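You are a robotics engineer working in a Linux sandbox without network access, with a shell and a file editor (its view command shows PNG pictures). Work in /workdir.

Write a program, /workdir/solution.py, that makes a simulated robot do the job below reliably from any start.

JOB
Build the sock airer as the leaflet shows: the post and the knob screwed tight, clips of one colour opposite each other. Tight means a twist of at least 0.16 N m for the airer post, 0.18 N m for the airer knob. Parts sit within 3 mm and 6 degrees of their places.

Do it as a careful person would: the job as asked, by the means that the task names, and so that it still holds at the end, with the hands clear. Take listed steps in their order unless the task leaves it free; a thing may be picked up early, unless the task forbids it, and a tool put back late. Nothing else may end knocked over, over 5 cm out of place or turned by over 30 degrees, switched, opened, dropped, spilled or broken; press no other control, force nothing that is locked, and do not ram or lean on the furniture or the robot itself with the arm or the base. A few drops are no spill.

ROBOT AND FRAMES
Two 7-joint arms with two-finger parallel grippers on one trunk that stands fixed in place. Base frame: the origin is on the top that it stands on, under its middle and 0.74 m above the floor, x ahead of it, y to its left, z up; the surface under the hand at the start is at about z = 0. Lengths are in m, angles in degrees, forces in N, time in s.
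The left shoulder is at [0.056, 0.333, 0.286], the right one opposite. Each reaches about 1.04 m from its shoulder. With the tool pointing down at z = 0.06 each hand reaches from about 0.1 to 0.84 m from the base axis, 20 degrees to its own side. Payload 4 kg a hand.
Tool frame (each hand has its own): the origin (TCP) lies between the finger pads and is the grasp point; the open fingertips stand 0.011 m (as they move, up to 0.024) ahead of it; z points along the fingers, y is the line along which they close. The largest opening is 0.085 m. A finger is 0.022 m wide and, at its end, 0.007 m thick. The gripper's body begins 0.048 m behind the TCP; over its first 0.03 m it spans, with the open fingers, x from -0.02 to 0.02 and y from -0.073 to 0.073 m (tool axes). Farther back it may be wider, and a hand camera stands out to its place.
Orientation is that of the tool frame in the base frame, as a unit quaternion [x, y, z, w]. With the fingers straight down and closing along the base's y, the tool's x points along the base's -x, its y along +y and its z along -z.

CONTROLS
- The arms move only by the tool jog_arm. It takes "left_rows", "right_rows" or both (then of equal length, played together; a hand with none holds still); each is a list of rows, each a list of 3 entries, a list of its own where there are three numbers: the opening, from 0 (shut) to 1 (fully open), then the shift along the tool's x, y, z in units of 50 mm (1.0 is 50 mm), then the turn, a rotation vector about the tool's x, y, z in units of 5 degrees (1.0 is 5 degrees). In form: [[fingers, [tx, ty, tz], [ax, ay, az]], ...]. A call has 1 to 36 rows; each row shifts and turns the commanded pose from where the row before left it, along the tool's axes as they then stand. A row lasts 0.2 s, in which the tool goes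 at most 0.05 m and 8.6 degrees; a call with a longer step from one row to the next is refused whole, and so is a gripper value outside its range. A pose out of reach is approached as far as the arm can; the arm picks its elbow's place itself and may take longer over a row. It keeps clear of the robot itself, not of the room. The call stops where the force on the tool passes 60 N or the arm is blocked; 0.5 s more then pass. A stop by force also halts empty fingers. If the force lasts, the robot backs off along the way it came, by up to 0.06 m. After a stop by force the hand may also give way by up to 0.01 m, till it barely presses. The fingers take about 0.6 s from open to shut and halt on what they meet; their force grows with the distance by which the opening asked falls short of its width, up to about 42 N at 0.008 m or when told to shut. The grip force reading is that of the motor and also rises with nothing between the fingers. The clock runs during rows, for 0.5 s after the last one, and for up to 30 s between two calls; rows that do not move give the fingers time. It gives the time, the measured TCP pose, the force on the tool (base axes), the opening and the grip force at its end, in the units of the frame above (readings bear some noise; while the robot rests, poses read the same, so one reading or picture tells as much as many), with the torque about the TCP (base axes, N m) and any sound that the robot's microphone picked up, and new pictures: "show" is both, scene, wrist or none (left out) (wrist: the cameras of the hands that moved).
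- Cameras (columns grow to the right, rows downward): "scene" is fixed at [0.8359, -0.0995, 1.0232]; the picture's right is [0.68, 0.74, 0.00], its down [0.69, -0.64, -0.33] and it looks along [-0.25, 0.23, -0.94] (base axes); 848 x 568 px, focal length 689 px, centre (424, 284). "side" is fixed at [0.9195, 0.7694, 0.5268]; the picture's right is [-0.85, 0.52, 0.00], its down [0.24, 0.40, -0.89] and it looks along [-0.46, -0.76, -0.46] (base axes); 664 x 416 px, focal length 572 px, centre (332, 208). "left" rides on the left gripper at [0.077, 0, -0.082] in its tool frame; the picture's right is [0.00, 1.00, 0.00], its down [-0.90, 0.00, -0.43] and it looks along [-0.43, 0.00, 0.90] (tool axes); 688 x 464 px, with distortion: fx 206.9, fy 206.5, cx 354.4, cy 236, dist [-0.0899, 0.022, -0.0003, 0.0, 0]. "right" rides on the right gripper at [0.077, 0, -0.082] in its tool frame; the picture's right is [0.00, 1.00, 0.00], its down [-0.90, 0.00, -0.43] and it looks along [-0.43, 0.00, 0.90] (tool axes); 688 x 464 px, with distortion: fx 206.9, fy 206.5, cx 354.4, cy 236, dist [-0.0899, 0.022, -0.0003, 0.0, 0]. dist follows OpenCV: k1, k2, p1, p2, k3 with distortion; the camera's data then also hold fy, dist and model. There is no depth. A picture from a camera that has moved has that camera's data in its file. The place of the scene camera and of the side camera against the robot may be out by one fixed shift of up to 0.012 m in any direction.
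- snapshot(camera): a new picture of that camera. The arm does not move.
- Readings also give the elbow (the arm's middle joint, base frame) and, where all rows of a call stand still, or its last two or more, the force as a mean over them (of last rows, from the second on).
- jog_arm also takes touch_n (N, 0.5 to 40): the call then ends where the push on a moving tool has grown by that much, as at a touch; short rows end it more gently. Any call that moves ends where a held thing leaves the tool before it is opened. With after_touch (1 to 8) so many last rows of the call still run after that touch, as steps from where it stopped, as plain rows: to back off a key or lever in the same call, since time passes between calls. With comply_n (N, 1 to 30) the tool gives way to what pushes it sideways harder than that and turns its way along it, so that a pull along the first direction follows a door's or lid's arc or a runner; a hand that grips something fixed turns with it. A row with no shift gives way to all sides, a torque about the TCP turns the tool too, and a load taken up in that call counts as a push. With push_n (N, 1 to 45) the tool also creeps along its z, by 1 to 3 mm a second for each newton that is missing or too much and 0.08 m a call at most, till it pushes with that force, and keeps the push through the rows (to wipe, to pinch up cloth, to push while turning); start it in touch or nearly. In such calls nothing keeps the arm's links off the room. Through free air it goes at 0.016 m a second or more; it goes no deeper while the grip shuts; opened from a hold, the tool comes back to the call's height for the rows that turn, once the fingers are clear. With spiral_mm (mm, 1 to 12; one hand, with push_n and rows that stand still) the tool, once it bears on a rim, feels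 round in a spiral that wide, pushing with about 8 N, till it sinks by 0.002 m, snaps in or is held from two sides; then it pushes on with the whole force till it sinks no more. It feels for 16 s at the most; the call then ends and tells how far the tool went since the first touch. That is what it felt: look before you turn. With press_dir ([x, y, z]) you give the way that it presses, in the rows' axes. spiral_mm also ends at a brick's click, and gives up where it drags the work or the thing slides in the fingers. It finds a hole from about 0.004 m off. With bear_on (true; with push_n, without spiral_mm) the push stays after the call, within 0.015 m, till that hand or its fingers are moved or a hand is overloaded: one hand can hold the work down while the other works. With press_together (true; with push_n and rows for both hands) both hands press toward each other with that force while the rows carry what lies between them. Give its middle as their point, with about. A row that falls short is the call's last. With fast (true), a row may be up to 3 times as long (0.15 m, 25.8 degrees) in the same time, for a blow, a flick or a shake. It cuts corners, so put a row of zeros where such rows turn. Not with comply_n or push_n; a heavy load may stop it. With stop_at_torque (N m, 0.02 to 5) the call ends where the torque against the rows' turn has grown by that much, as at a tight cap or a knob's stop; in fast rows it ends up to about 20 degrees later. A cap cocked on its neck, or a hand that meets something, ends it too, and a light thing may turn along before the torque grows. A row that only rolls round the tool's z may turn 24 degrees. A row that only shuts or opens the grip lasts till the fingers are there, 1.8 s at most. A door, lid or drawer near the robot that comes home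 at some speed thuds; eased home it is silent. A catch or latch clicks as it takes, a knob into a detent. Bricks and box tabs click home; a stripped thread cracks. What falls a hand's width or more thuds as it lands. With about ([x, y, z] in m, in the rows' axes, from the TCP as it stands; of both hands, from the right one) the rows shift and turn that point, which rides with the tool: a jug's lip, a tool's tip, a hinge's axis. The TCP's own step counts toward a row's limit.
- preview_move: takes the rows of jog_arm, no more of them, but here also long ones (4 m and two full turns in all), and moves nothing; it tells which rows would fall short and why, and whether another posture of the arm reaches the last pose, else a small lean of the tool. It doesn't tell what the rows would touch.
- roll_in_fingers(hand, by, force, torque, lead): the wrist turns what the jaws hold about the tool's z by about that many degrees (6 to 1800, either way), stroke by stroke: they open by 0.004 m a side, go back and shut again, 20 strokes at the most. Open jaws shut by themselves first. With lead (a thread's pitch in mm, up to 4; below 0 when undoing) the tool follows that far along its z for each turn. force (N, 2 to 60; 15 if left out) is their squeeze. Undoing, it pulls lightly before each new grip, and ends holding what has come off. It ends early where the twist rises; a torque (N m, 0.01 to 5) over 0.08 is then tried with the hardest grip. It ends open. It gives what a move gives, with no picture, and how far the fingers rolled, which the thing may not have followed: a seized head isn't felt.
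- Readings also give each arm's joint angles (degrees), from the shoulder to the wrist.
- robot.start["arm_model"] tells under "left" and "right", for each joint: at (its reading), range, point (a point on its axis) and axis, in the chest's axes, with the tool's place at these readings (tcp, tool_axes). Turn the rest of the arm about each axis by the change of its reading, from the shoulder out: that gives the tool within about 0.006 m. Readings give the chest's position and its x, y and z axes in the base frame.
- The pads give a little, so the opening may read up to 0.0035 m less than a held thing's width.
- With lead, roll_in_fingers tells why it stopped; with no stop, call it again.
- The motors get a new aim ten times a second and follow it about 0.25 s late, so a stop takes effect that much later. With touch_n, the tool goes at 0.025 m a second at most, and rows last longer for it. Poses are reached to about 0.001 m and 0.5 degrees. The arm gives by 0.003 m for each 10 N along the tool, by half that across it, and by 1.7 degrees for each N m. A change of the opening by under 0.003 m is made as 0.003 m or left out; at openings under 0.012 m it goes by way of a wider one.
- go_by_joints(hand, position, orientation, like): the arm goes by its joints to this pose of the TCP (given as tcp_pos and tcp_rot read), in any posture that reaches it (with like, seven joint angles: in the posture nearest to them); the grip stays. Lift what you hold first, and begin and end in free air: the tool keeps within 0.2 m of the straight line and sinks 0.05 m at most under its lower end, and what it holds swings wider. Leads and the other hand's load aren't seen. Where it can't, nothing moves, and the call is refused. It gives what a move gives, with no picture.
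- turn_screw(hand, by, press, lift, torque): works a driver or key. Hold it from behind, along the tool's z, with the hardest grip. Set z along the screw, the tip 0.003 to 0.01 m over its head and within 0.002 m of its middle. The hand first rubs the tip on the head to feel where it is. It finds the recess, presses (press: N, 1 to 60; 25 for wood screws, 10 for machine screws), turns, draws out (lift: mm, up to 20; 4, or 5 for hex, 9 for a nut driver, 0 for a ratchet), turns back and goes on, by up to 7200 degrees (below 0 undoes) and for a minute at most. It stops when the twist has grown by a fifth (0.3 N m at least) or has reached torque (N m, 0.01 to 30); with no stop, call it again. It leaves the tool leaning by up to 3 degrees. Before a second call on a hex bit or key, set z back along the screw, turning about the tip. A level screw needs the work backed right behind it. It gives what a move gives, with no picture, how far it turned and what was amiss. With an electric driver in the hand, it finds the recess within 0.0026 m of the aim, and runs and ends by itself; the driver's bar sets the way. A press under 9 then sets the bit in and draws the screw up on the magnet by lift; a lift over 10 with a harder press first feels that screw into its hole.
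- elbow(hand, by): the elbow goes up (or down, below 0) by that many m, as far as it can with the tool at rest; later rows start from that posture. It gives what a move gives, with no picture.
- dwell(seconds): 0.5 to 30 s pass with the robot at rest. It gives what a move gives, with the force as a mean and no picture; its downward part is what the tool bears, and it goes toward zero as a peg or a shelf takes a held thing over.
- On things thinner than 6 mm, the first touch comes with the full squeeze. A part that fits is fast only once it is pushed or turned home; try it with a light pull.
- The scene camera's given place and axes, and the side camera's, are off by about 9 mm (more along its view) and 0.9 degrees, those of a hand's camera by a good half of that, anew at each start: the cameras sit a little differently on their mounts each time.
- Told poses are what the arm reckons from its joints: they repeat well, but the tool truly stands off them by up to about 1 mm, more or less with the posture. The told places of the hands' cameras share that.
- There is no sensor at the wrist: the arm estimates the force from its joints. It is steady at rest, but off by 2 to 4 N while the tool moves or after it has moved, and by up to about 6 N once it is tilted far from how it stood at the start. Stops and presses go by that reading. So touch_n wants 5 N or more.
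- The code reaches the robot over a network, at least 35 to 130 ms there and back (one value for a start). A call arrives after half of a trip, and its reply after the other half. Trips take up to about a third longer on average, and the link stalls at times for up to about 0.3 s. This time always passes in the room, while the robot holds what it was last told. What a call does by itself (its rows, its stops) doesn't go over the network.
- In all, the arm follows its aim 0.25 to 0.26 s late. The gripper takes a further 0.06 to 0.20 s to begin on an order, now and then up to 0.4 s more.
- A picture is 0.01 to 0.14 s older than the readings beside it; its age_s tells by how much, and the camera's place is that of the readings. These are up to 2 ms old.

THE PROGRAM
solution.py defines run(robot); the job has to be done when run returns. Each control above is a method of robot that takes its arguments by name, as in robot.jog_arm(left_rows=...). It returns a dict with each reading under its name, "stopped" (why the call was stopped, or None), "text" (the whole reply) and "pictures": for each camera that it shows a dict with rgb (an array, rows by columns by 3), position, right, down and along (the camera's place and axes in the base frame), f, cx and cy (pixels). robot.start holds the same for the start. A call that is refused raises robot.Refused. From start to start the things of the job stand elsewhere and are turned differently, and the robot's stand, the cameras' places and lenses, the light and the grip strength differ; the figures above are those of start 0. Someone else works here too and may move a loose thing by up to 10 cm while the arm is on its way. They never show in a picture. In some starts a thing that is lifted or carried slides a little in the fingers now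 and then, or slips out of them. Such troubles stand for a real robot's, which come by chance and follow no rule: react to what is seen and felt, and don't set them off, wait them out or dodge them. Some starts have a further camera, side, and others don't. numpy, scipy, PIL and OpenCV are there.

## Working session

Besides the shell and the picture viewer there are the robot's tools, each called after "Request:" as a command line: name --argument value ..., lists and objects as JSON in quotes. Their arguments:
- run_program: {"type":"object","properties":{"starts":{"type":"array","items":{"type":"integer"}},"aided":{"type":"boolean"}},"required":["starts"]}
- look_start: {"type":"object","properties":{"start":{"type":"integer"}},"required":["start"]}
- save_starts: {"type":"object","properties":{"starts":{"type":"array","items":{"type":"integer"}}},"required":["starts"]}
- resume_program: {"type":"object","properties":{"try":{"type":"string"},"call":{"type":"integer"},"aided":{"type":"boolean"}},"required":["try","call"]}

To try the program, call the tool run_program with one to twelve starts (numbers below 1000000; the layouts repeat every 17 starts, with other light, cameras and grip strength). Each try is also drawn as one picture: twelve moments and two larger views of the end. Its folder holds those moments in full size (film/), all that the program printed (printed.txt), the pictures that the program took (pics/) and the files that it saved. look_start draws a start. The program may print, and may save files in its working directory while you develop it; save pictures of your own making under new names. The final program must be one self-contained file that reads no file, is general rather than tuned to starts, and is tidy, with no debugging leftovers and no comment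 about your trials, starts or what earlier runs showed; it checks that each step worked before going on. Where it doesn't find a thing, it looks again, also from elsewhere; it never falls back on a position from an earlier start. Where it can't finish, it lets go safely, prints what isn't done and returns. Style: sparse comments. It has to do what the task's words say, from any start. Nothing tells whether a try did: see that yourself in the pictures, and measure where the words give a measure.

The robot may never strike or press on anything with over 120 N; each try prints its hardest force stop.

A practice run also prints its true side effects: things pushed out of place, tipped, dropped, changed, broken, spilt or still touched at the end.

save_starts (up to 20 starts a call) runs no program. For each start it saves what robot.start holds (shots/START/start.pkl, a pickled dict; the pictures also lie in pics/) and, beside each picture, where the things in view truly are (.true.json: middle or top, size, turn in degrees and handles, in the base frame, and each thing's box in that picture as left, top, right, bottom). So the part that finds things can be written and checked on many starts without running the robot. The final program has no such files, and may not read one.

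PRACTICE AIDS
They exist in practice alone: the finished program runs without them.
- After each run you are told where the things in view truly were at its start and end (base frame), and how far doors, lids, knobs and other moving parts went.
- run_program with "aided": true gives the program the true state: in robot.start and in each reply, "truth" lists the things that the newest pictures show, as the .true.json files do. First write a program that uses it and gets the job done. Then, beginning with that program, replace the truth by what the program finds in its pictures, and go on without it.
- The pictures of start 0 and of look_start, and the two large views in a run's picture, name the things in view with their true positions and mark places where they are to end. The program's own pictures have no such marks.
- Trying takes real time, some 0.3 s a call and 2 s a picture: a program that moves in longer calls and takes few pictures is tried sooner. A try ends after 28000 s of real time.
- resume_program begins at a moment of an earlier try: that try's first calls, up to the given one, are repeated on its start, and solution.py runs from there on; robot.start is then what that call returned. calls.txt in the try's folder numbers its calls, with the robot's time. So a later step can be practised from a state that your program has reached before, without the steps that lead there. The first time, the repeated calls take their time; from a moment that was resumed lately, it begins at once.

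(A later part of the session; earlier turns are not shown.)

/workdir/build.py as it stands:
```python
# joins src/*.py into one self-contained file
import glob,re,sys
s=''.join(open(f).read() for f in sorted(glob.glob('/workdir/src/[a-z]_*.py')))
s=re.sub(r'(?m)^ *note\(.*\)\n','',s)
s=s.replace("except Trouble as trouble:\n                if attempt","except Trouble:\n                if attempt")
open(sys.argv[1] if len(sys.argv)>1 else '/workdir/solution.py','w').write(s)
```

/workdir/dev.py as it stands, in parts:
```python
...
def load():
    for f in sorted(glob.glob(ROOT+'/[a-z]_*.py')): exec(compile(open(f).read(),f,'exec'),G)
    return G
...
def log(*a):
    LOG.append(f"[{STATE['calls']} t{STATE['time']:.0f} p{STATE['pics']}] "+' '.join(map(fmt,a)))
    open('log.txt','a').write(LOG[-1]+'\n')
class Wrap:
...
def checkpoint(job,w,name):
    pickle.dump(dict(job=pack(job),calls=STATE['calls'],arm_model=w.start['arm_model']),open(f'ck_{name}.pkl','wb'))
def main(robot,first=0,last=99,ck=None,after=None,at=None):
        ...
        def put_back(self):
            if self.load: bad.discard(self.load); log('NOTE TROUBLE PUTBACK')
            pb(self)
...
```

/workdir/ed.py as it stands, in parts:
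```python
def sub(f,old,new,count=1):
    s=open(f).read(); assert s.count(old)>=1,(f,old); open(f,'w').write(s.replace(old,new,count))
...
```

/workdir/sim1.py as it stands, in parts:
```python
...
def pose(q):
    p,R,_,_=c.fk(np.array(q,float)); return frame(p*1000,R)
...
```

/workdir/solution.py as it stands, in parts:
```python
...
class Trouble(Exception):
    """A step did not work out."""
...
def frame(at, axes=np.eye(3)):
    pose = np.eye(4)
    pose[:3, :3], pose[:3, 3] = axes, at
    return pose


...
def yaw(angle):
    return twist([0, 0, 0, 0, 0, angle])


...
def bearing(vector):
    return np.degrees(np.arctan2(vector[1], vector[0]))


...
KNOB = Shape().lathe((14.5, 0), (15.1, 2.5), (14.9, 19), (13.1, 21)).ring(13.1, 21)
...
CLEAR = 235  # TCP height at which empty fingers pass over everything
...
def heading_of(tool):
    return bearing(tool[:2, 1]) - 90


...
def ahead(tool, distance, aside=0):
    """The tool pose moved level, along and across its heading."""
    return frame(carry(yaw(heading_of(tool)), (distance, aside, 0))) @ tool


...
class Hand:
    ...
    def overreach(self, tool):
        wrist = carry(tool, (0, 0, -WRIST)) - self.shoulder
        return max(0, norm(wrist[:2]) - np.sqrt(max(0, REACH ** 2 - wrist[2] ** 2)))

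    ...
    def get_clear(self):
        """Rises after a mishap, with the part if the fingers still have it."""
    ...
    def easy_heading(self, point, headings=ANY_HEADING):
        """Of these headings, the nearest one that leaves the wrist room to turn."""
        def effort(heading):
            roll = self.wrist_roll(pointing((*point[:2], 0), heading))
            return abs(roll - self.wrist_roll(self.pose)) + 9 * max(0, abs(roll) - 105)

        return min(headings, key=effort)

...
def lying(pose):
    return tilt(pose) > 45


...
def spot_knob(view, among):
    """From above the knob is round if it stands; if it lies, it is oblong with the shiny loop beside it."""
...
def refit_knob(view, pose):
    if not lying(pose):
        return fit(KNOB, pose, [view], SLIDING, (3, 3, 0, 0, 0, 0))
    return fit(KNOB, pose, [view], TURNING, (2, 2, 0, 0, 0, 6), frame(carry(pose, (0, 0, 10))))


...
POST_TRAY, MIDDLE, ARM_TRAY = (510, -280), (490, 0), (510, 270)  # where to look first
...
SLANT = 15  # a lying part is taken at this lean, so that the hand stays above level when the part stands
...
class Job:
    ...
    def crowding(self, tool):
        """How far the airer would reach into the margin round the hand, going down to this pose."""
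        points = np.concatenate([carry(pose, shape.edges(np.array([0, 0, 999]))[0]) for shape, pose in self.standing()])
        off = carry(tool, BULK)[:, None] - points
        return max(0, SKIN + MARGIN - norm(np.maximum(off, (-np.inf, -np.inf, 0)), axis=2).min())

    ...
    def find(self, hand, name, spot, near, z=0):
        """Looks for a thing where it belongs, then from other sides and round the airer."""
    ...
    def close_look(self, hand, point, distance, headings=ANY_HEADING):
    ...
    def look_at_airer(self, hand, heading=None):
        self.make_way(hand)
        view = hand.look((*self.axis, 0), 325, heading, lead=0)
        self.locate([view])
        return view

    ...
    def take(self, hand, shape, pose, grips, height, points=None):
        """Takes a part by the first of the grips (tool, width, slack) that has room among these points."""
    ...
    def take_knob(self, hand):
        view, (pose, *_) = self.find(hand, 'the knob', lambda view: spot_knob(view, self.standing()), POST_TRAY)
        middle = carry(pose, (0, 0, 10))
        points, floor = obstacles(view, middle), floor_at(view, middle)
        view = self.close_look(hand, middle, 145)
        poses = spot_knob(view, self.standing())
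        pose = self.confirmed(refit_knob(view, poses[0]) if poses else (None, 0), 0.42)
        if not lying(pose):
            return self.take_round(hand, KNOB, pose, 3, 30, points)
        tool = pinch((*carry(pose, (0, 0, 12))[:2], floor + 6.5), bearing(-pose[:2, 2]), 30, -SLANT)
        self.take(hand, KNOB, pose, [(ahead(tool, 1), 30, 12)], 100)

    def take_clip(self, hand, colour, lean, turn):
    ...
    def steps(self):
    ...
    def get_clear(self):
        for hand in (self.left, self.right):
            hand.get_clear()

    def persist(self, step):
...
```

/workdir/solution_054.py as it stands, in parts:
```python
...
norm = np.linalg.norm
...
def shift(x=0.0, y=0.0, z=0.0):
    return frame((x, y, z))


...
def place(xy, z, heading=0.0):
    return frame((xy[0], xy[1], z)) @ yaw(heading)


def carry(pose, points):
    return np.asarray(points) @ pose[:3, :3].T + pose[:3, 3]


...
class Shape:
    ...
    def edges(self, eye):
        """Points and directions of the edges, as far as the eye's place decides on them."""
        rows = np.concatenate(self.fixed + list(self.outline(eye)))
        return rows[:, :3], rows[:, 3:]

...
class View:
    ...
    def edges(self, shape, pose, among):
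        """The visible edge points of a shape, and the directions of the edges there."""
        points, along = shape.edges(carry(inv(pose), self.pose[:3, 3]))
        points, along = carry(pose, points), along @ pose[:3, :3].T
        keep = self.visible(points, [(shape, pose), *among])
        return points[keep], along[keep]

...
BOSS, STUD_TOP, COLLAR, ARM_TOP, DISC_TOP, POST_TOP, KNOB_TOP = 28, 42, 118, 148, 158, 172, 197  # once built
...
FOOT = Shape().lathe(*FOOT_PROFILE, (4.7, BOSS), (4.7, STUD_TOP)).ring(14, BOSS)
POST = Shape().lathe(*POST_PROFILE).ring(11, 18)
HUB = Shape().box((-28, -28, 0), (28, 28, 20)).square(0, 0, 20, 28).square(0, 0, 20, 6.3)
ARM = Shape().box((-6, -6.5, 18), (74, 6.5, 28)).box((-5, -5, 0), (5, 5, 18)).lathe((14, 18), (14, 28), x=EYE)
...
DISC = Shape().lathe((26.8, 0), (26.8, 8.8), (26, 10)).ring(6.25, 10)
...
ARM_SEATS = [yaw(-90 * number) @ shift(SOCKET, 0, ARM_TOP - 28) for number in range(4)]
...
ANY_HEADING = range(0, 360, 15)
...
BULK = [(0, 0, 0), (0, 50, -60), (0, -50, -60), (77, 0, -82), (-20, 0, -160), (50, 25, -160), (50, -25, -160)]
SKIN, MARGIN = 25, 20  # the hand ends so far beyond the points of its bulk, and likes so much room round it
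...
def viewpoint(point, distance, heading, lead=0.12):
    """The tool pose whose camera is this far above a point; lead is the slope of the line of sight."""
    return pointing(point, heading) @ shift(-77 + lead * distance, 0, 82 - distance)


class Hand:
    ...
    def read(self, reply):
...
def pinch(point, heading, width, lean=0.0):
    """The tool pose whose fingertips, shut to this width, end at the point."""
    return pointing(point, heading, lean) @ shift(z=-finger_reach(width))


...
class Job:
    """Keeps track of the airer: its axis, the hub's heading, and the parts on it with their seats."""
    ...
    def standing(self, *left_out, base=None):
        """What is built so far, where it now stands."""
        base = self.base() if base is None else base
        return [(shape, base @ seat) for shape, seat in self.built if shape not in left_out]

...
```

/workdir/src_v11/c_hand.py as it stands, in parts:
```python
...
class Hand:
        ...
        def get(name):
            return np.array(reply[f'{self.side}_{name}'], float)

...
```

```bash
cd /workdir && sed -n 340,420p runs/054_start501/calls.txt | tr '\n' ';' ; echo; ls runs/054_start501/pics | grep png | tail -48 | tr '\n' ' '; cat mont.py; cat stub.sh; cat drop.sh; cat lg.sh; cat dv.py | head -40; cat ed.py
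```

```text
340 619.6 s dwell;341 619.7 s snapshot;342 622.4 s jog_arm;343 626.6 s jog_arm;344 631.5 s jog_arm;345 632.7 s dwell;346 632.8 s snapshot;347 634.2 s jog_arm;348 635.6 s jog_arm;349 636.9 s jog_arm;350 638.3 s jog_arm;351 639.5 s dwell;352 639.6 s snapshot;353 642.1 s jog_arm;354 643.2 s jog_arm;355 644.4 s dwell;356 644.5 s snapshot;357 646.3 s jog_arm;358 648.1 s jog_arm;359 649.3 s dwell;360 649.5 s snapshot;361 650.9 s jog_arm;362 651.9 s jog_arm;363 654.2 s jog_arm;364 655.4 s jog_arm;365 656.6 s dwell;366 656.8 s snapshot;367 659.5 s jog_arm;368 660.9 s jog_arm;369 662.6 s jog_arm;370 664.4 s jog_arm;371 669.2 s jog_arm;372 671.5 s elbow;373 672.8 s dwell;374 672.9 s snapshot;375 674.0 s jog_arm;376 675.3 s dwell;377 676.5 s dwell;378 677.7 s jog_arm;379 679.2 s jog_arm;380 680.2 s jog_arm;381 683.6 s jog_arm;382 684.9 s dwell;383 685.0 s snapshot;384 686.5 s jog_arm;385 687.7 s dwell;386 687.8 s snapshot;387 692.1 s jog_arm;388 693.2 s jog_arm;389 694.4 s dwell;390 694.5 s snapshot;391 697.9 s jog_arm;392 699.8 s jog_arm;393 701.0 s dwell;394 701.1 s snapshot;395 702.5 s dwell;396 703.7 s dwell;397 705.2 s jog_arm;398 706.8 s jog_arm;399 708.5 s jog_arm;400 709.7 s dwell;401 709.8 s snapshot;402 711.3 s jog_arm;403 712.5 s dwell;404 712.6 s snapshot;405 716.1 s jog_arm;406 717.1 s jog_arm;407 718.3 s dwell;408 718.5 s snapshot;409 721.8 s jog_arm;410 723.6 s jog_arm;411 724.9 s dwell;412 725.0 s snapshot;413 726.4 s dwell;414 727.6 s dwell;415 729.1 s jog_arm;416 730.7 s jog_arm;417 732.4 s jog_arm;418 733.6 s dwell;419 733.7 s snapshot;420 735.1 s jog_arm;
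310_left.png 316_left.png 321_left.png 325_left.png 330_left.png 337_left.png 343_left.png 348_left.png 354_left.png 361_right.png 365_right.png 370_right.png 377_right.png 381_right.png 387_right.png 393_right.png 397_right.png 401_right.png 408_right.png 416_right.png 425_right.png 428_right.png 433_right.png 437_right.png 444_right.png 447_right.png 451_right.png 455_right.png 463_right.png 466_right.png 470_right.png 474_right.png 481_right.png 484_right.png 488_right.png 493_right.png 500_right.png 503_right.png 507_right.png 511_right.png 518_right.png 521_right.png 526_right.png 530_right.png 537_right.png 540_right.png 544_right.png 548_right.png import sys, cv2, numpy as np
def mont(files, out, cols=2, scale=1.0):
    ims=[cv2.imread(f) if isinstance(f,str) else f for f in files]
    h=max(i.shape[0] for i in ims); w=max(i.shape[1] for i in ims)
    rows=(len(ims)+cols-1)//cols
    M=np.zeros((rows*h,cols*w,3),np.uint8)
    for k,i in enumerate(ims):
        M[(k//cols)*h:(k//cols)*h+i.shape[0],(k%cols)*w:(k%cols)*w+i.shape[1]]=i
    if scale!=1: M=cv2.resize(M,None,fx=scale,fy=scale,interpolation=cv2.INTER_AREA if scale<1 else cv2.INTER_CUBIC)
    cv2.imwrite(out,M)
if __name__=='__main__':
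    mont(sys.argv[4:],sys.argv[1],int(sys.argv[2]),float(sys.argv[3]))
#!/bin/bash
# freezes src for a dev run and writes the stub
d=/workdir/frozen/$(date +%d%H%M%S); mkdir -p $d; cp /workdir/src/*.py $d
cat > /workdir/solution.py <<E2
import sys
sys.path.insert(0,"/workdir")
import dev
dev.ROOT="$d"
def run(robot): dev.main(robot${1:+, $1})
E2
#!/bin/bash
./stub.sh; sed -i "s/^def run.*/def run(robot): dev.dropper(robot, $1)/" solution.py; cat solution.py | tail -1
#!/bin/bash
# lg.sh RUN[.START] [first call [last call [grep [width]]]] : compact log
r=${1%%.*}; s=${1#*.}; [ "$s" = "$1" ] && s='*'
f=$(ls -d /workdir/runs/$(printf %03d $r)_start$s | head -1)/log.txt
awk -v a="${2:-0}" -v b="${3:-99999}" '{n=substr($1,2)+0} n>=a && n<=b' $f | sed -E 's/ +/ /g; s/\[ /[/g; s/ \]/]/g; s/jog_arm/j/; s/stopped in row ([0-9]+) \([a-z]+ hand\): the (force|torque)[^;]*;[^[]*/STOP\1 /; s/ tilt 0.00//' | grep -E "${4:-.}" | cut -c1-${5:-230}
import sys,pickle,glob,json,time
for _f in sorted(glob.glob('/workdir/src/[a-z]_*.py')): exec(compile(open(_f).read(),_f,'exec'))
from mont import mont
CROSS=cross_of(ARM_SEATS)
np.set_printoptions(precision=2,suppress=True,linewidth=200)
def snap(run,name,cam,mount=np.zeros(6)):
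    r=pickle.load(open(f'/workdir/runs/{run}/snap_{name}.pkl','rb'))
    tool=frame(1000*np.array(r[cam+'_tcp_pos']),Rotation.from_quat(r[cam+'_tcp_rot']).as_matrix())
    return View(r['pictures'][cam],inv(tool)@camera_pose(r['pictures'][cam]),1000*r[cam+'_width'],mount)
def overlay(v,items,size=440,pad=12,among=()):
    P=np.concatenate([v.pixels(v.edges(s,p,among)[0]) for s,p in items]+[np.zeros((0,2))])
    if not len(P): P=np.array([[0,0],[680,460.]])
    c=(P.min(0)+P.max(0))/2; h=(P.max(0)-P.min(0)).max()/2+pad; k=size/(2*h)
    M=np.array([[k,0,size/2-k*c[0]],[0,k,size/2-k*c[1]]])
    im=np.clip(cv2.warpAffine(v.rgb,M,(size,size),flags=cv2.INTER_CUBIC),0,255).astype(np.uint8)[:,:,::-1].copy()
    for p in P@M[:,:2].T+M[:,2]: cv2.circle(im,(int(p[0]*16),int(p[1]*16)),16,(0,0,255),-1,cv2.LINE_AA,4)
    return im
def merit(shape,pose,V,among=()):
    t=n=0
    for v in V:
        P,N=v.edges(shape,pose,among); N=v.normals(P,N)
        if not len(P): continue
        f,w,_=v.trace(P,N,1.5); m=((v.pixels(P)-f)*N).sum(1); t+=(w*np.exp(-(m/.5)**2)).sum(); n+=len(P)
    return t/n
def tune(make,x,items,sigma,steps=(1,.5,.25,.12)):
    x=np.array(x,float); items=[list(i) for i in items]
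    def f(x):
        s=make(*x); return np.mean([merit(s,fit(s,p,V,sigma)[0] if refit else p,V) for p,V in items])
    for st in steps:
        for rep in range(2):
            for i in items: i[0]=fit(make(*x),i[0],i[1],sigma)[0]
            refit=False; b=f(x)
            for k in range(len(x)):
                for d in(st,-st):
                    for _ in range(3):
                        y=x.copy(); y[k]+=d; c=f(y)
                        if c>b: x,b=y,c
                        else: break
        print(st,x,round(b,3))
    return x,[i[0] for i in items]
def sub(f,old,new,count=1):
    s=open(f).read(); assert s.count(old)>=1,(f,old); open(f,'w').write(s.replace(old,new,count))
def between(f,a,b,new):
    s=open(f).read(); i=s.index(a); j=s.index(b,i); open(f,'w').write(s[:i]+new+s[j:])
A,B,C,D,E=['src/'+n+'.py' for n in('a_core','b_parts','c_hand','d_find','e_job')]
```

```bash
cd /workdir && P=runs/054_start501/pics; python3 mont.py view/a.png 3 0.8 $P/381_right.png $P/387_right.png $P/393_right.png $P/397_right.png $P/401_right.png $P/408_right.png $P/416_right.png $P/425_right.png $P/428_right.png $P/433_right.png $P/437_right.png $P/444_right.png; for n in 381 387 393 397 401 408 416 425 428 433 437 444; do python3 -c "
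import json;d=json.load(open('$P/${n}_right.json'));print($n,[round(1000*x) for x in d['position']],[round(x,2) for x in d['along']])"; done
```

```text
381 [529, 54, 280] [-0.29, -0.32, -0.9]
387 [530, 53, 250] [-0.29, -0.31, -0.9]
393 [476, -4, 345] [-0.3, -0.3, -0.91]
397 [547, -276, 318] [-0.42, -0.06, -0.9]
401 [622, -311, 164] [-0.43, -0.0, -0.9]
408 [685, -252, 120] [-0.52, -0.38, -0.76]
416 [632, -185, 308] [-0.26, 0.71, -0.65]
425 [476, -3, 346] [0.31, -0.3, -0.9]
428 [526, 44, 346] [0.3, -0.3, -0.91]
433 [546, -275, 318] [-0.42, -0.05, -0.9]
437 [595, -74, 154] [-0.0, -0.43, -0.9]
444 [477, -4, 345] [0.11, -0.41, -0.9]
```

View /workdir/view/a.png

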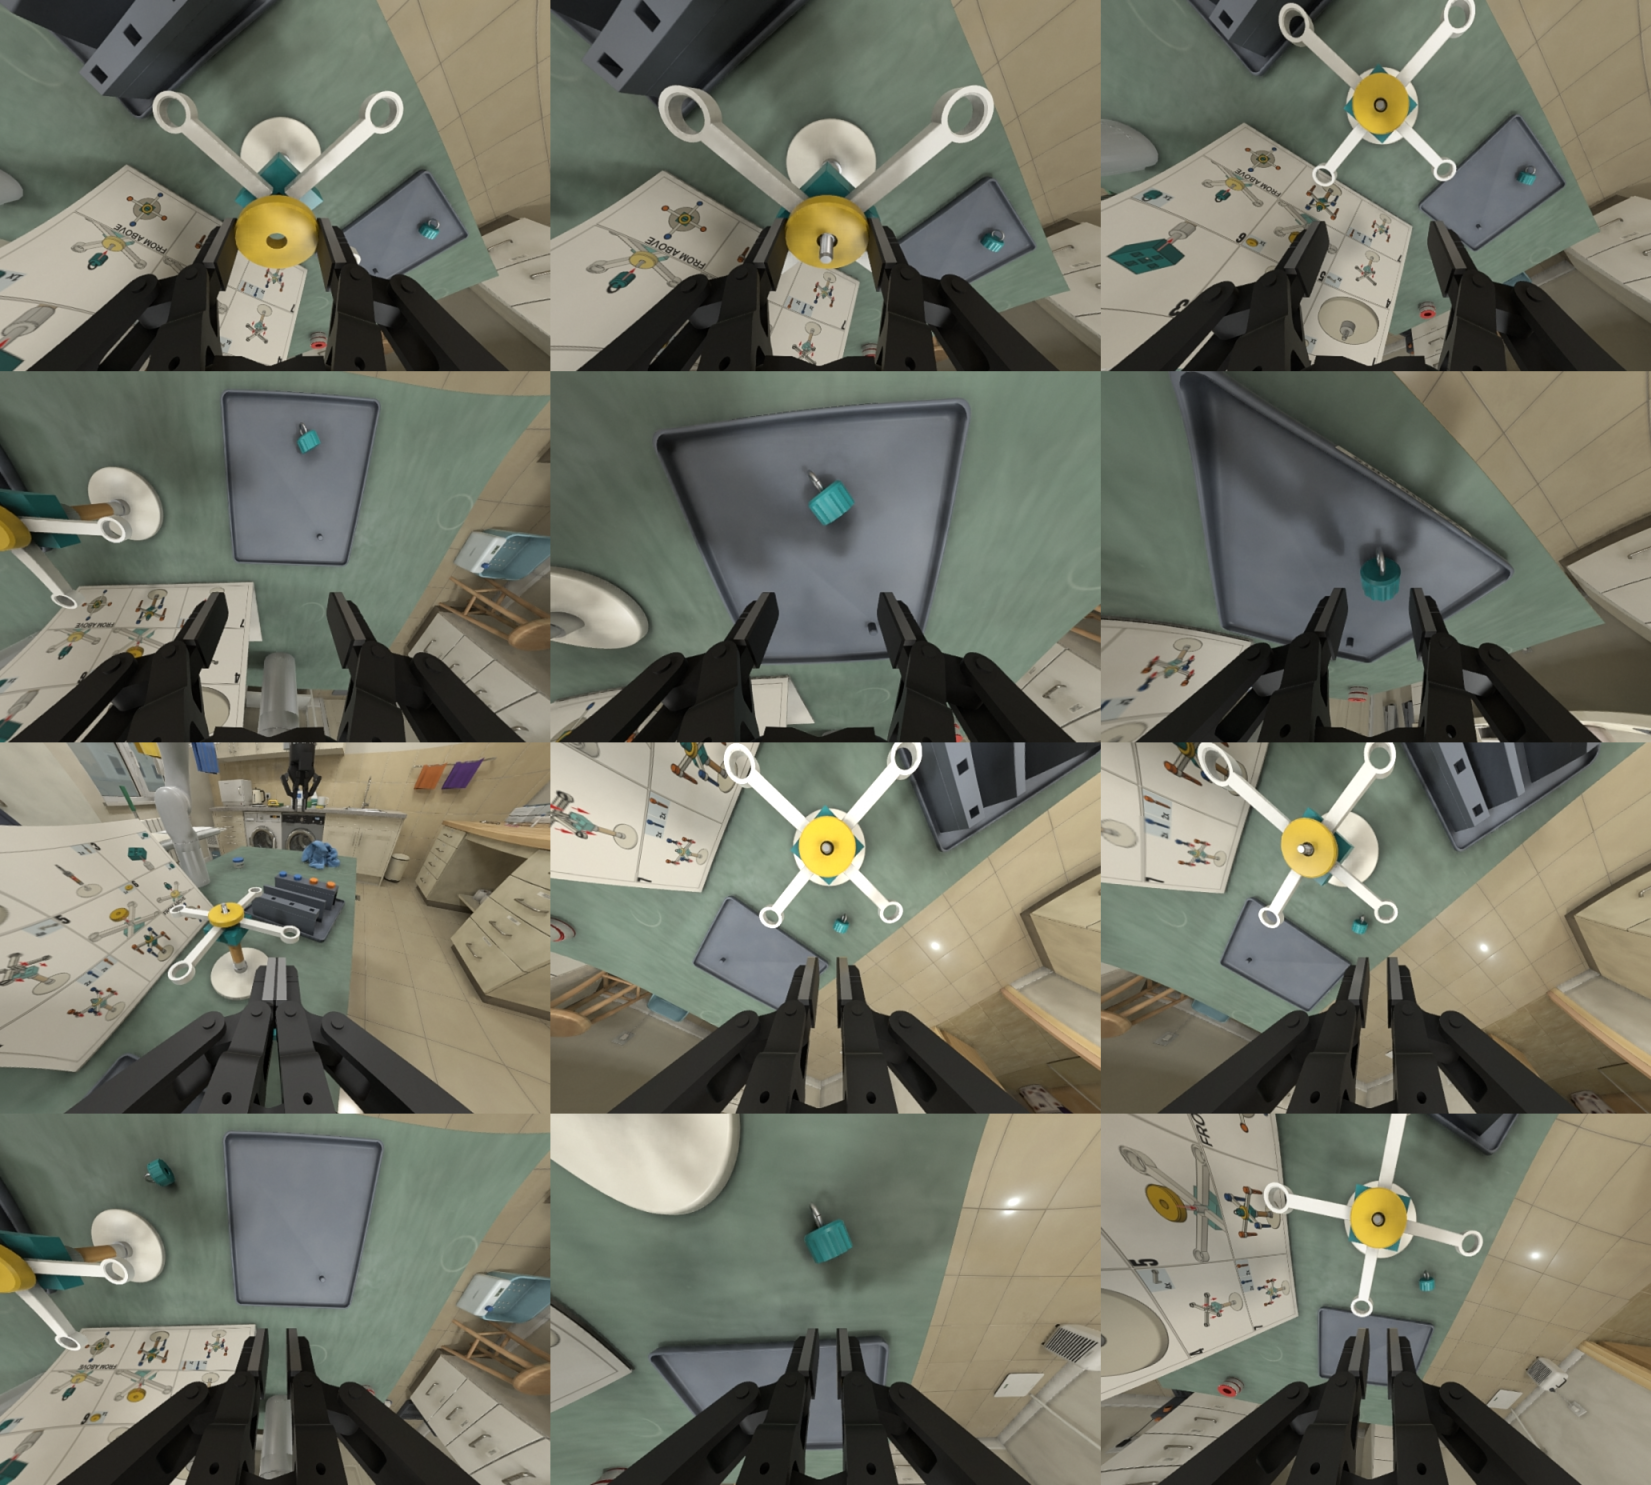

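```bash
cd /workdir && for r in $(ls -d runs/0{32,33,34,35,36,37,39,40,41,46,48,49,51,53}_start* 2>/dev/null); do f=$r/log.txt; [ -f $f ] || continue; awk -v r=$r '/STEP/{s=$0; sub(/.*STEP/,"",s)} /left the|left the tool|not in the fingers/{if(!(s in seen)){seen[s]=1; print r, s, "|", substr($0,1,200)}}' $f; done | sed -E 's/ +/ /g' | cut -c1-260; echo; ls -d runs/0{32,33,34,35,36,37,39,40,41,46,48,49,51,53}_start* | wc -l; cat verdict.py | head -40
```

```text
runs/032_start30 10 setting the knob | [369 t649 p67] jog_arm r 2 [503.2 31.8 69.9] F [-0.4, -0.9, 4.9] Tz 0.08 w 69.50 q [ 41 49 4 76 -4 55 -81] stopped in row 2 (right hand): the held thing left the tool; the commanded pose 
runs/033_start31 1 setting the post on the foot | [69 t99 p14] go_by_joints r 0 [ 581.1 -115.4 283.1] F [-1.9, -4.5, -0.3] Tz -0.27 w 0.00 q [-15 44 -11 86 116 -78 -42] stopped (right hand): the held thing left the tool; the commanded pose is
runs/034_start36 10 setting the lock disc | [330 t580 p65] jog_arm r 5 [461.6 -12.8 215.9] F [-0.6, 0.1, -0.7] Tz -0.05 w 16.50 q [36 32 -4 80 2 69 12] stopped in row 5 (right hand): the held thing left the tool; the commanded pose is now
runs/035_start34 1 setting the post on the foot | [51 t66 p12] jog_arm r 5 [ 543. -308.8 57. ] F [-1.8, 0.4, 0.7] Tz -0.19 w 0.00 q [ 42 54 67 115 -79 53 -103] stopped in row 5 (right hand): the held thing left the tool; the commande
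runs/036_start36 1 setting the post on the foot | [52 t68 p12] jog_arm r 5 [ 487.5 -295.4 199.6] F [-0.5, -0.3, -1.3] Tz 0.07 w 0.00 q [ 25 31 46 96 -35 75 -38] stopped in row 5 (right hand): the held thing left the tool; the commanded pose
runs/036_start36 14 tightening the knob | [562 t1001 p102] jog_arm r 4 [465. -14.8 201.6] F [0.9, 1.1, 2.0] Tz 0.10 w 20.50 q [ 30 33 -13 81 8 66 61] stopped in row 2 (right hand): the held thing left the tool; the commanded pose 
runs/037_start105 1 setting the post on the foot | [52 t70 p12] jog_arm r 5 [ 459.1 -393.1 200.3] F [-0.4, -0.5, -1.4] Tz -0.25 w 0.00 q [ 11 32 36 90 -19 79 5] stopped in row 5 (right hand): the held thing left the tool; the commanded pos
runs/040_start117 1 setting the post on the foot | [51 t68 p12] jog_arm r 5 [ 484.1 -192.1 59.2] F [-1.0, -0.2, 0.8] Tz -0.15 w 0.00 q [ 39 48 30 91 -16 60 38] stopped in row 5 (right hand): the held thing left the tool; the commanded pose
runs/040_start123 19 hanging clip 4 | [569 t1051 p107] jog_arm l 13 [524.3 80.7 308.1] F [1.0, -0.6, -0.7] Tz 0.03 w 0.00 q [ 16 33 -24 64 13 86 6] stopped in row 9 (left hand): the held thing left the tool; the commanded pose
runs/041_start136 1 setting the post on the foot | [64 t100 p14] NOTE TROUBLE the part has left the right hand
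runs/041_start138 1 setting the post on the foot | [59 t92 p13] NOTE TROUBLE the part has left the right hand
runs/041_start139 1 setting the post on the foot | [59 t78 p13] NOTE TROUBLE the part has left the right hand
runs/041_start140 1 setting the post on the foot | [52 t74 p12] NOTE TROUBLE the part has left the right hand
runs/041_start141 1 setting the post on the foot | [55 t85 p12] NOTE TROUBLE the part has left the right hand
runs/041_start142 1 setting the post on the foot | [63 t94 p14] NOTE TROUBLE the part has left the right hand
runs/041_start143 1 setting the post on the foot | [50 t68 p12] NOTE TROUBLE the part has left the right hand
runs/041_start144 1 setting the post on the foot | [69 t102 p15] NOTE TROUBLE the part has left the right hand
runs/041_start146 1 setting the post on the foot | [64 t98 p14] NOTE TROUBLE the part has left the right hand
runs/041_start147 1 setting the post on the foot | [66 t101 p15] NOTE TROUBLE the part has left the right hand
runs/046_start164 1 setting the post on the foot | [51 t75 p12] jog_arm r 5 [ 436.1 -366. 59.6] F [-0.5, 1.3, 2.0] Tz -0.06 w 0.00 q [-19 30 -19 133 77 11 98] stopped in row 5 (right hand): the held thing left the tool; the commanded pose 
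runs/049_start117 4 setting the hub | [129 t269 p25] jog_arm r 6 [ 400.6 -161.2 201.4] F [0.4, -1.0, 0.2] Tz -0.12 w 13.90 q [ 29 17 3 108 -1 56 -36] stopped in row 5 (right hand): the held thing left the tool; the commanded po
runs/051_start172 4 setting the hub | [294 t541 p51] jog_arm r 11 [417.6 6.4 216.4] F [0.1, -1.1, 0.6] Tz -0.19 w 43.90 q [ 47 29 6 85 -3 67 -32] stopped in row 11 (right hand): the held thing left the tool; the commanded pos
runs/051_start176 0 | [55 t78 p13] jog_arm r 5 [ 488.9 -243.3 200.6] F [-3.2, -1.0, 0.9] Tz 0.14 w 0.00 q [ 17 16 1 112 12 40 140] stopped in row 5 (right hand): the held thing left the tool; the commanded pose 
runs/051_start182 0 | [100 t149 p19] jog_arm r 5 [ 480.7 -138.3 199.3] F [1.1, -1.2, 0.9] Tz 0.03 w 0.00 q [ 40 27 24 93 -12 62 -12] stopped in row 5 (right hand): the held thing left the tool; the commanded pose
runs/053_start228 1 setting the post on the foot | [75 t99 p12] jog_arm r 9 [ 437.7 -137.3 304.4] F [1.2, 0.9, -0.1] Tz -0.06 w 0.00 q [31 16 5 88 -2 76 4] stopped in row 3 (right hand): the held thing left the tool; the commanded pose is now 

126
# verdict.py RUN : one line per start from the last saved truths + log
import sys,glob,pickle,re,numpy as np
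wrap=lambda a,p:(a+p/2)%p-p/2
for d in sorted(glob.glob(f'runs/{int(sys.argv[1]):03d}_start*')):
    log=open(d+'/log.txt').read(); vs=sorted(glob.glob(d+'/v*.pkl')); t=pickle.load(open(vs[-1],'rb')).get('truth') or []
    T=[x for x in t if 'centre' in x]; hub=[x for x in T if x['name']=='airer hub']
    sk=[round(wrap(x['yaw']-hub[0]['yaw'],90)) for x in T if x['name']=='airer arm'] if hub else ''
    arms=[x for x in T if x['name']=='airer arm']; eye=lambda a:1000*np.array(a['centre'][:2])+38.5*np.array([np.cos(np.radians(a['yaw'])),np.sin(np.radians(a['yaw']))])
    near=lambda c:min(arms,key=lambda a:np.linalg.norm(eye(a)-1000*np.array(c['centre'][:2])))
    cl=[(round(wrap(c['yaw']-near(c)['yaw'],180)),round(np.linalg.norm(eye(near(c))-1000*np.array(c['centre'][:2])),1)) for c in T if 'clip' in c['name']] if arms else []
    sk=f"{sk} clips {[c[0] for c in cl]} off {max([c[1] for c in cl]+[0])}"
    steps=re.findall(r'STEP (\d+)',log); tr=[]; cur=0
    for l in log.split('\n'):
        m=re.search(r'STEP (\d+)',l)
        if m: cur=m[1]
        m=re.search(r'NOTE (TROUBLE|spiral|DROP) ?(.*)',l)
        if m: tr.append(f"{cur}:{m[2][:34] if m[1]!='spiral' else 'spiral'}")
    print(d[5:],'FAIL' if 'FAIL' in log else 'ok','step',steps[-1],re.findall(r' t(\d+) ',log)[-1]+'s','skews',sk,len(re.findall('NOTE skews',log)),'|',' ; '.join(re.findall(r'NOTE twist (.*)',log)).replace('False','').replace('True','T'),'|',tr)
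```

```bash
cd /workdir && grep -n "note(" src/*.py | cut -c1-170; sed -n 220,260p dev.py; python3 - <<'E'
import json,glob
d=json.load(open(sorted(glob.glob('/workdir/shots/0/pics/*scene*.true.json'))[0]))
for x in (d if isinstance(d,list) else d.get('things',d)): print(x)
E
```

```text
src/e_job.py:122:            note('sits', rise, lean, support)
src/e_job.py:326:            note('depth', hand.pose[2, 3] - tool_at(0)[2, 3], hand.pose[:2, 3] - tool_at(0)[:2, 3], tilt(hand.pose @ hand.held))
src/e_job.py:352:            note('off', off)
src/e_job.py:361:            note('spiral', hand.stopped)
src/e_job.py:401:        note('twist', loaded, hand.torque[2], halted)
src/e_job.py:497:        note('skews', skews_of(arm_seats), self.axis, self.heading)
src/e_job.py:599:                note('TROUBLE', trouble)
    def hook(job,w):
        J,H=G['Job'],G['Hand']; bad={G[n] for n in names}; vl,pb=J.view_load,H.put_back
        def view_load(self,hand):
            if hand.load in bad: raise G['Trouble']('forced')
            return vl(self,hand)
        def put_back(self):
            if self.load: bad.discard(self.load); log('NOTE TROUBLE PUTBACK')
            pb(self)
        J.view_load,H.put_back=view_load,put_back
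        for i,(name,step) in enumerate(job.steps()):
            if i<=last:
                log('STEP',i,name)
                try: job.persist(step)
                except G['Trouble'] as e:
                    log('FAIL',str(e)[:60]); job.give_up(); return
    main(robot,0,-1,after=hook)
{'name': 'airer foot', 'centre': [0.487, 0.071, 0.021], 'size': [0.128, 0.128, 0.042], 'yaw': 154.0, 'tilt': 0, 'foot_top_z': [0.0, 0.042], 'box': [311, 244, 395, 323]}
{'name': 'airer hub', 'centre': [0.474, -0.193, 0.014], 'size': [0.056, 0.056, 0.02], 'yaw': -112.0, 'tilt': 0, 'foot_top_z': [0.004, 0.024], 'box': [182, 365, 233, 414]}
{'name': 'airer arm', 'centre': [0.599, 0.263, 0.07], 'size': [0.105, 0.028, 0.028], 'yaw': 86.0, 'tilt': 0, 'foot_top_z': [0.056, 0.084], 'box': [467, 212, 527, 261]}
{'name': 'orange sock clip', 'centre': [0.607, 0.364, 0.047], 'size': [0.026, 0.026, 0.078], 'yaw': 86.0, 'tilt': 0, 'foot_top_z': [0.008, 0.086], 'box': [540, 190, 558, 208]}
{'name': 'airer arm', 'centre': [0.543, 0.267, 0.07], 'size': [0.105, 0.028, 0.028], 'yaw': 86.0, 'tilt': 0, 'foot_top_z': [0.056, 0.084], 'box': [443, 186, 503, 234]}
{'name': 'blue sock clip', 'centre': [0.495, 0.372, 0.047], 'size': [0.026, 0.026, 0.078], 'yaw': 86.0, 'tilt': 0, 'foot_top_z': [0.008, 0.086], 'box': [492, 139, 510, 157]}
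{'name': 'airer arm', 'centre': [0.487, 0.271, 0.07], 'size': [0.105, 0.028, 0.028], 'yaw': 86.0, 'tilt': 0, 'foot_top_z': [0.056, 0.084], 'box': [420, 160, 479, 207]}
{'name': 'orange sock clip', 'centre': [0.551, 0.368, 0.047], 'size': [0.026, 0.026, 0.078], 'yaw': 86.0, 'tilt': 0, 'foot_top_z': [0.008, 0.086], 'box': [516, 164, 534, 182]}
{'name': 'airer arm', 'centre': [0.432, 0.275, 0.07], 'size': [0.105, 0.028, 0.028], 'yaw': 86.0, 'tilt': 0, 'foot_top_z': [0.056, 0.084], 'box': [398, 135, 456, 181]}
{'name': 'blue sock clip', 'centre': [0.439, 0.376, 0.047], 'size': [0.026, 0.026, 0.078], 'yaw': 86.0, 'tilt': 0, 'foot_top_z': [0.008, 0.086], 'box': [470, 114, 487, 132]}
{'name': 'lock disc', 'centre': [0.584, -0.175, 0.009], 'size': [0.054, 0.054, 0.01], 'yaw': 90.0, 'tilt': 0, 'foot_top_z': [0.004, 0.014], 'box': [245, 418, 284, 457]}
{'name': 'airer post', 'centre': [0.521, -0.313, 0.019], 'size': [0.03, 0.03, 0.144], 'yaw': 11.0, 'tilt': 87, 'foot_top_z': [0.0, 0.038], 'box': [117, 436, 201, 510]}
{'name': 'airer knob', 'centre': [0.584, -0.275, 0.023], 'size': [0.03, 0.03, 0.039], 'yaw': 90.0, 'tilt': 0, 'foot_top_z': [0.004, 0.043], 'box': [194, 475, 219, 498]}
{'name': 'airer arm tray', 'centre': [0.518, 0.31, 0.037], 'size': [0.228, 0.268, 0.074], 'yaw': 86.0, 'tilt': 0, 'foot_top_z': [0.0, 0.074], 'box': [376, 109, 585, 304]}
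{'name': 'airer post tray', 'centre': [0.524, -0.225, 0.009], 'size': [0.228, 0.268, 0.017], 'yaw': 90.0, 'tilt': 0, 'foot_top_z': [0.0, 0.017], 'box': [94, 336, 329, 558]}
{'name': 'sock airer leaflet', 'centre': [0.223, -0.042, 0.133], 'size': [0.42, 0.193, 0.265], 'yaw': 94.0, 'tilt': 0, 'foot_top_z': [0.0, 0.265], 'box': [0, 2, 330, 344]}
```

```bash
cd /workdir
cat > t_rev.py <<'E'
exec(open('dv.py').read())
job=Job.__new__(Job); job.axis=np.array([477.,-5]); job.heading=92.
job.built=[(FOOT,np.eye(4)),(POST,shift(z=BOSS)),(HUB,shift(z=COLLAR))]+[(ARM,s) for s in ARM_SEATS]+[(DISC,shift(z=ARM_TOP))]
pts=np.concatenate([carry(pose, shape.edges(np.array([0, 0, 999]))[0]) for shape, pose in job.standing()])
def crowd(tool):
    off = carry(tool, BULK)[:, None] - pts
    return max(0, SKIN + MARGIN - norm(np.maximum(off, (-np.inf, -np.inf, 0)), axis=2).min())
print('501', crowd(pinch((592,-82,6.5),114+180,30,-15)), crowd(pinch((592,-82,6.5),114,30)))
rng=np.random.default_rng(0)
for r in range(80,240,15):
    n=200; a=b=c=d=e=f=0
    for _ in range(n):
        p=carry(place(job.axis,0,rng.uniform(0,360)),(r,0,6.5)); h=rng.uniform(0,360)
        look=min(crowd(viewpoint(p+(0,0,8),145,k)) for k in ANY_HEADING)<=MARGIN
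        ok=crowd(pinch(p,h+180,30,-15))<=MARGIN
        rev=crowd(pinch(p,h,30))<=MARGIN
        anyl=min(crowd(pinch(p,h+k,30,l)) for k in(0,180) for l in(-20,0,20,35))<=MARGIN
        a+=look; b+=ok and look; c+=(ok or rev) and look; d+=(ok or anyl) and look
        e+=min(crowd(pinch(p,k,54)) for k in range(0,360,30))<=MARGIN and look
        f+=min(crowd(pinch(p,k,54,l)) for k in range(0,360,30) for l in (0,30))<=MARGIN
    print(r,'look %.2f proper %.2f +reverse %.2f +leans %.2f | round %.2f leaned %.2f'%(a/n,b/n,c/n,d/n,e/n,f/n))
E
python3 t_rev.py; for s in 190 199 194 188; do echo $s; grep -E "DROP|TROUBLE|FAIL" runs/052_start$s/log.txt | tail -4 | cut -c1-150; python3 - <<E
import glob,pickle
t=pickle.load(open(sorted(glob.glob('/workdir/runs/052_start$s/v*.pkl'))[-1],'rb'))['truth']
print([(x['name'],x['centre'],x['yaw'],x['tilt']) for x in t if 'centre' in x and any(k in x['name'] for k in('hub','disc','knob'))])
E
done
```

```text
190
[432 t721 p84] NOTE TROUBLE the fingers find no room beside the part
[450 t742 p88] NOTE TROUBLE the fingers find no room beside the part
[468 t763 p92] NOTE TROUBLE the fingers find no room beside the part
[468 t763 p92] FAIL the fingers find no room beside the part
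[('airer hub', [0.469, -0.015, 0.128], 175.0, 0), ('lock disc', [0.472, -0.136, 0.005], -144.0, 0), ('airer knob', [0.597, -0.355, 0.019], -34.0, 90)]
199
[494 t827 p97] NOTE TROUBLE the fingers find no room beside the part
[512 t848 p101] NOTE TROUBLE the fingers find no room beside the part
[530 t870 p105] NOTE TROUBLE the fingers find no room beside the part
[530 t870 p105] FAIL the fingers find no room beside the part
[('airer hub', [0.481, 0.066, 0.128], 99.0, 0), ('lock disc', [0.422, -0.005, 0.005], -149.0, 180), ('airer knob', [0.604, -0.212, 0.019], -61.0, 90)]
194
[446 t757 p94] NOTE TROUBLE the knob is nowhere to be seen
[473 t791 p102] NOTE TROUBLE the knob is nowhere to be seen
[500 t825 p110] NOTE TROUBLE the knob is nowhere to be seen
[500 t825 p110] FAIL the knob is nowhere to be seen
[('airer hub', [0.487, 0.015, 0.128], 85.0, 0), ('lock disc', [0.487, 0.015, 0.154], 125.0, 0), ('airer knob', [0.479, -0.04, 0.166], -82.0, 3)]
188
[603 t958 p125] NOTE TROUBLE a part is not where it was
[632 t993 p133] NOTE TROUBLE the knob is nowhere to be seen
[671 t1040 p143] NOTE TROUBLE the fingers find no room beside the part
[671 t1040 p143] FAIL the fingers find no room beside the part
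[('airer hub', [0.463, -0.037, 0.128], 89.0, 0), ('lock disc', [0.463, -0.037, 0.154], 119.0, 180), ('airer knob', [0.361, 0.311, 0.015], -102.0, 90)]Traceback (most recent call last):
  File "/workdir/t_rev.py", line 1, in <module>
    exec(open('dv.py').read())
    ~~~~^^^^^^^^^^^^^^^^^^^^^^
  File "<string>", line 58, in <module>
IndexError: list index out of range
```

```bash
cd /workdir && sed -i "1s/.*/import glob\nfor _f in sorted(glob.glob('\/workdir\/src\/[a-z]_*.py')): exec(compile(open(_f).read(),_f,'exec'))/" t_rev.py && time python3 t_rev.py
```

```text
501 38.150465286838205 0
80 look 0.58 proper 0.00 +reverse 0.00 +leans 0.07 | round 0.00 leaned 0.12
95 look 0.81 proper 0.06 +reverse 0.06 +leans 0.26 | round 0.00 leaned 0.45
110 look 0.81 proper 0.19 +reverse 0.27 +leans 0.47 | round 0.55 leaned 0.60
125 look 0.91 proper 0.32 +reverse 0.46 +leans 0.69 | round 0.66 leaned 0.67
140 look 1.00 proper 0.41 +reverse 0.69 +leans 0.97 | round 0.86 leaned 0.89
155 look 1.00 proper 0.48 +reverse 0.81 +leans 1.00 | round 1.00 leaned 1.00
170 look 1.00 proper 0.64 +reverse 0.88 +leans 1.00 | round 1.00 leaned 1.00
185 look 1.00 proper 0.80 +reverse 0.98 +leans 1.00 | round 1.00 leaned 1.00
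200 look 1.00 proper 0.93 +reverse 1.00 +leans 1.00 | round 1.00 leaned 1.00
215 look 1.00 proper 0.93 +reverse 1.00 +leans 1.00 | round 1.00 leaned 1.00
230 look 1.00 proper 0.96 +reverse 1.00 +leans 1.00 | round 1.00 leaned 1.00
real	1m8.032s
user	1m6.742s
sys	0m0.064s
```

```bash
cd /workdir && python3 - <<'E'
from ed import *
sub(E,"""        tool = pinch((*carry(pose, (0, 0, 12))[:2], floor + 6.5), bearing(-pose[:2, 2]), 30, -SLANT)
        self.take(hand, KNOB, pose, [(ahead(tool, 1), 30, 12)], 100)
""","""        tips = (*carry(pose, (0, 0, 12))[:2], floor + 6.5)
        tool = ahead(pinch(tips, bearing(-pose[:2, 2]), 30, -SLANT), 1)
        if self.crowding(tool) > MARGIN:
            self.lay_knob_in_tray(hand, pose, tips, points)
            raise Trouble('the knob lay too close to the airer')
        self.take(hand, KNOB, pose, [(tool, 30, 12)], 100)

    def lay_knob_in_tray(self, hand, pose, tips, points):
        \"\"\"Fetches a fallen knob away from the airer, by any grip that has room there.\"\"\"
        middle = self.find(hand, 'the tray', trays, POST_TRAY)[1][0].mean(0)
        tools = [pinch(tips, bearing(pose[:2, 2]) + turn, 30, lean) for lean in (0, -15, 20, -30) for turn in (0, 180)]
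        self.take(hand, KNOB, pose, [(tool, 30, 12) for tool in tools if not hand.overreach(tool)], CLEAR, points)
        turned = yaw(hand.easy_heading(middle) - heading_of(hand.source)) @ hand.source
        hand.source = frame((*middle, turned[2, 3]), turned[:3, :3])
        self.persist(hand.put_back)
""")
E
cat >> dev.py <<'E'
def knob_near(robot,times=4,last=11):
    """Lays the (lying) knob near the airer where the usual grip has no room, then lets the job fetch it."""
    def hook(job,w):
        g=type('g',(),G); hand=job.right
        rng=np.random.default_rng(int(np.sum(robot.start['pictures']['right']['rgb'][::9,::9])))
        def T(name): return [x for x in STATE['last']['truth'] if x['name']==name and 'centre' in x]
        def brief(): return [(x['name'].split()[-1],x['centre'],x['yaw']) for n in('airer foot','airer hub','airer knob','sock airer leaflet') for x in T(n)]
        for k in range(times):
            view,(pose,*_)=job.find(hand,'the knob',lambda v:g.spot_knob(v,job.standing()),g.POST_TRAY)
            tray=1000*np.array(T('airer post tray')[0]['centre'][:2])
            if not g.lying(pose): log('NOTE TROUBLE upright'); break
            view=job.close_look(hand,g.carry(pose,(0,0,10)),145); pose=g.refit_knob(view,g.spot_knob(view,job.standing())[0])[0]
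            tips=np.array((*g.carry(pose,(0,0,12))[:2],10.5))
            for n in range(3000):
                p=g.carry(g.place(job.axis,0,rng.uniform(-180,180)),(rng.uniform(105,185),0,6.5)); h=rng.uniform(-180,180)
                if p[0]>615 or p[0]<375 or p[1]>job.axis[1]+60 or (p[1]<tray[1]+165): continue
                if job.crowding(g.ahead(g.pinch(p,h+180,30,-15),1))<=22: continue
                ok=[(t,l) for l in(0,-15,20,-30) for t in(0,180) if job.crowding(g.pinch(p,h+t,30,l))<=12 and not hand.overreach(g.pinch(p,h+t,30,l))]
                if ok and min(job.crowding(g.viewpoint(p+(0,0,8),145,a)) for a in g.ANY_HEADING)<=15: break
            else: log('NOTE TROUBLE noplace'); break
            t,l=min(ok,key=lambda o:job.crowding(g.pinch(p,h+o[0],30,o[1])))
            log('NOTE LAY',(p[:2]-job.axis).round(),'loop',round(h),'grip',t,l)
            try:
                job.take(hand,g.KNOB,pose,[(g.pinch(tips,g.bearing(pose[:2,2])+t,30,l),30,12)],100)
                hand.source=g.pinch(p,h+t,30,l); hand.put_back(); hand.source=None; hand.get_clear()
            except g.Trouble as e:
                log('NOTE TROUBLE prelude',e); job.get_clear(); hand.put_back(); continue
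            job.look_at_airer(hand); log('EXP laid',brief())
            if k<times-1:
                job.persist(lambda:job.take_knob(hand)); log('NOTE GOT',hand.source[:3,3].round()); hand.put_back(); hand.source=None
                job.look_at_airer(hand); log('EXP back',brief())
        for i,(name,step) in enumerate(job.steps()):
            if 11<=i<=last: checkpoint(job,w,i); log('STEP',i,name); job.persist(step)
    main(robot,0,10,after=hook)
E
./stub.sh; sed -i "s/^def run.*/def run(robot): dev.knob_near(robot, 4, 12)/" solution.py; cat solution.py; python3 build.py /tmp/x.py; awk 'length>120' /tmp/x.py; python3 -c "
import dev; G=dev.load(); print('ok')"
```

```text
import sys
sys.path.insert(0,"/workdir")
import dev
dev.ROOT="/workdir/frozen/29141140"
def run(robot): dev.knob_near(robot, 4, 12)
ok
```

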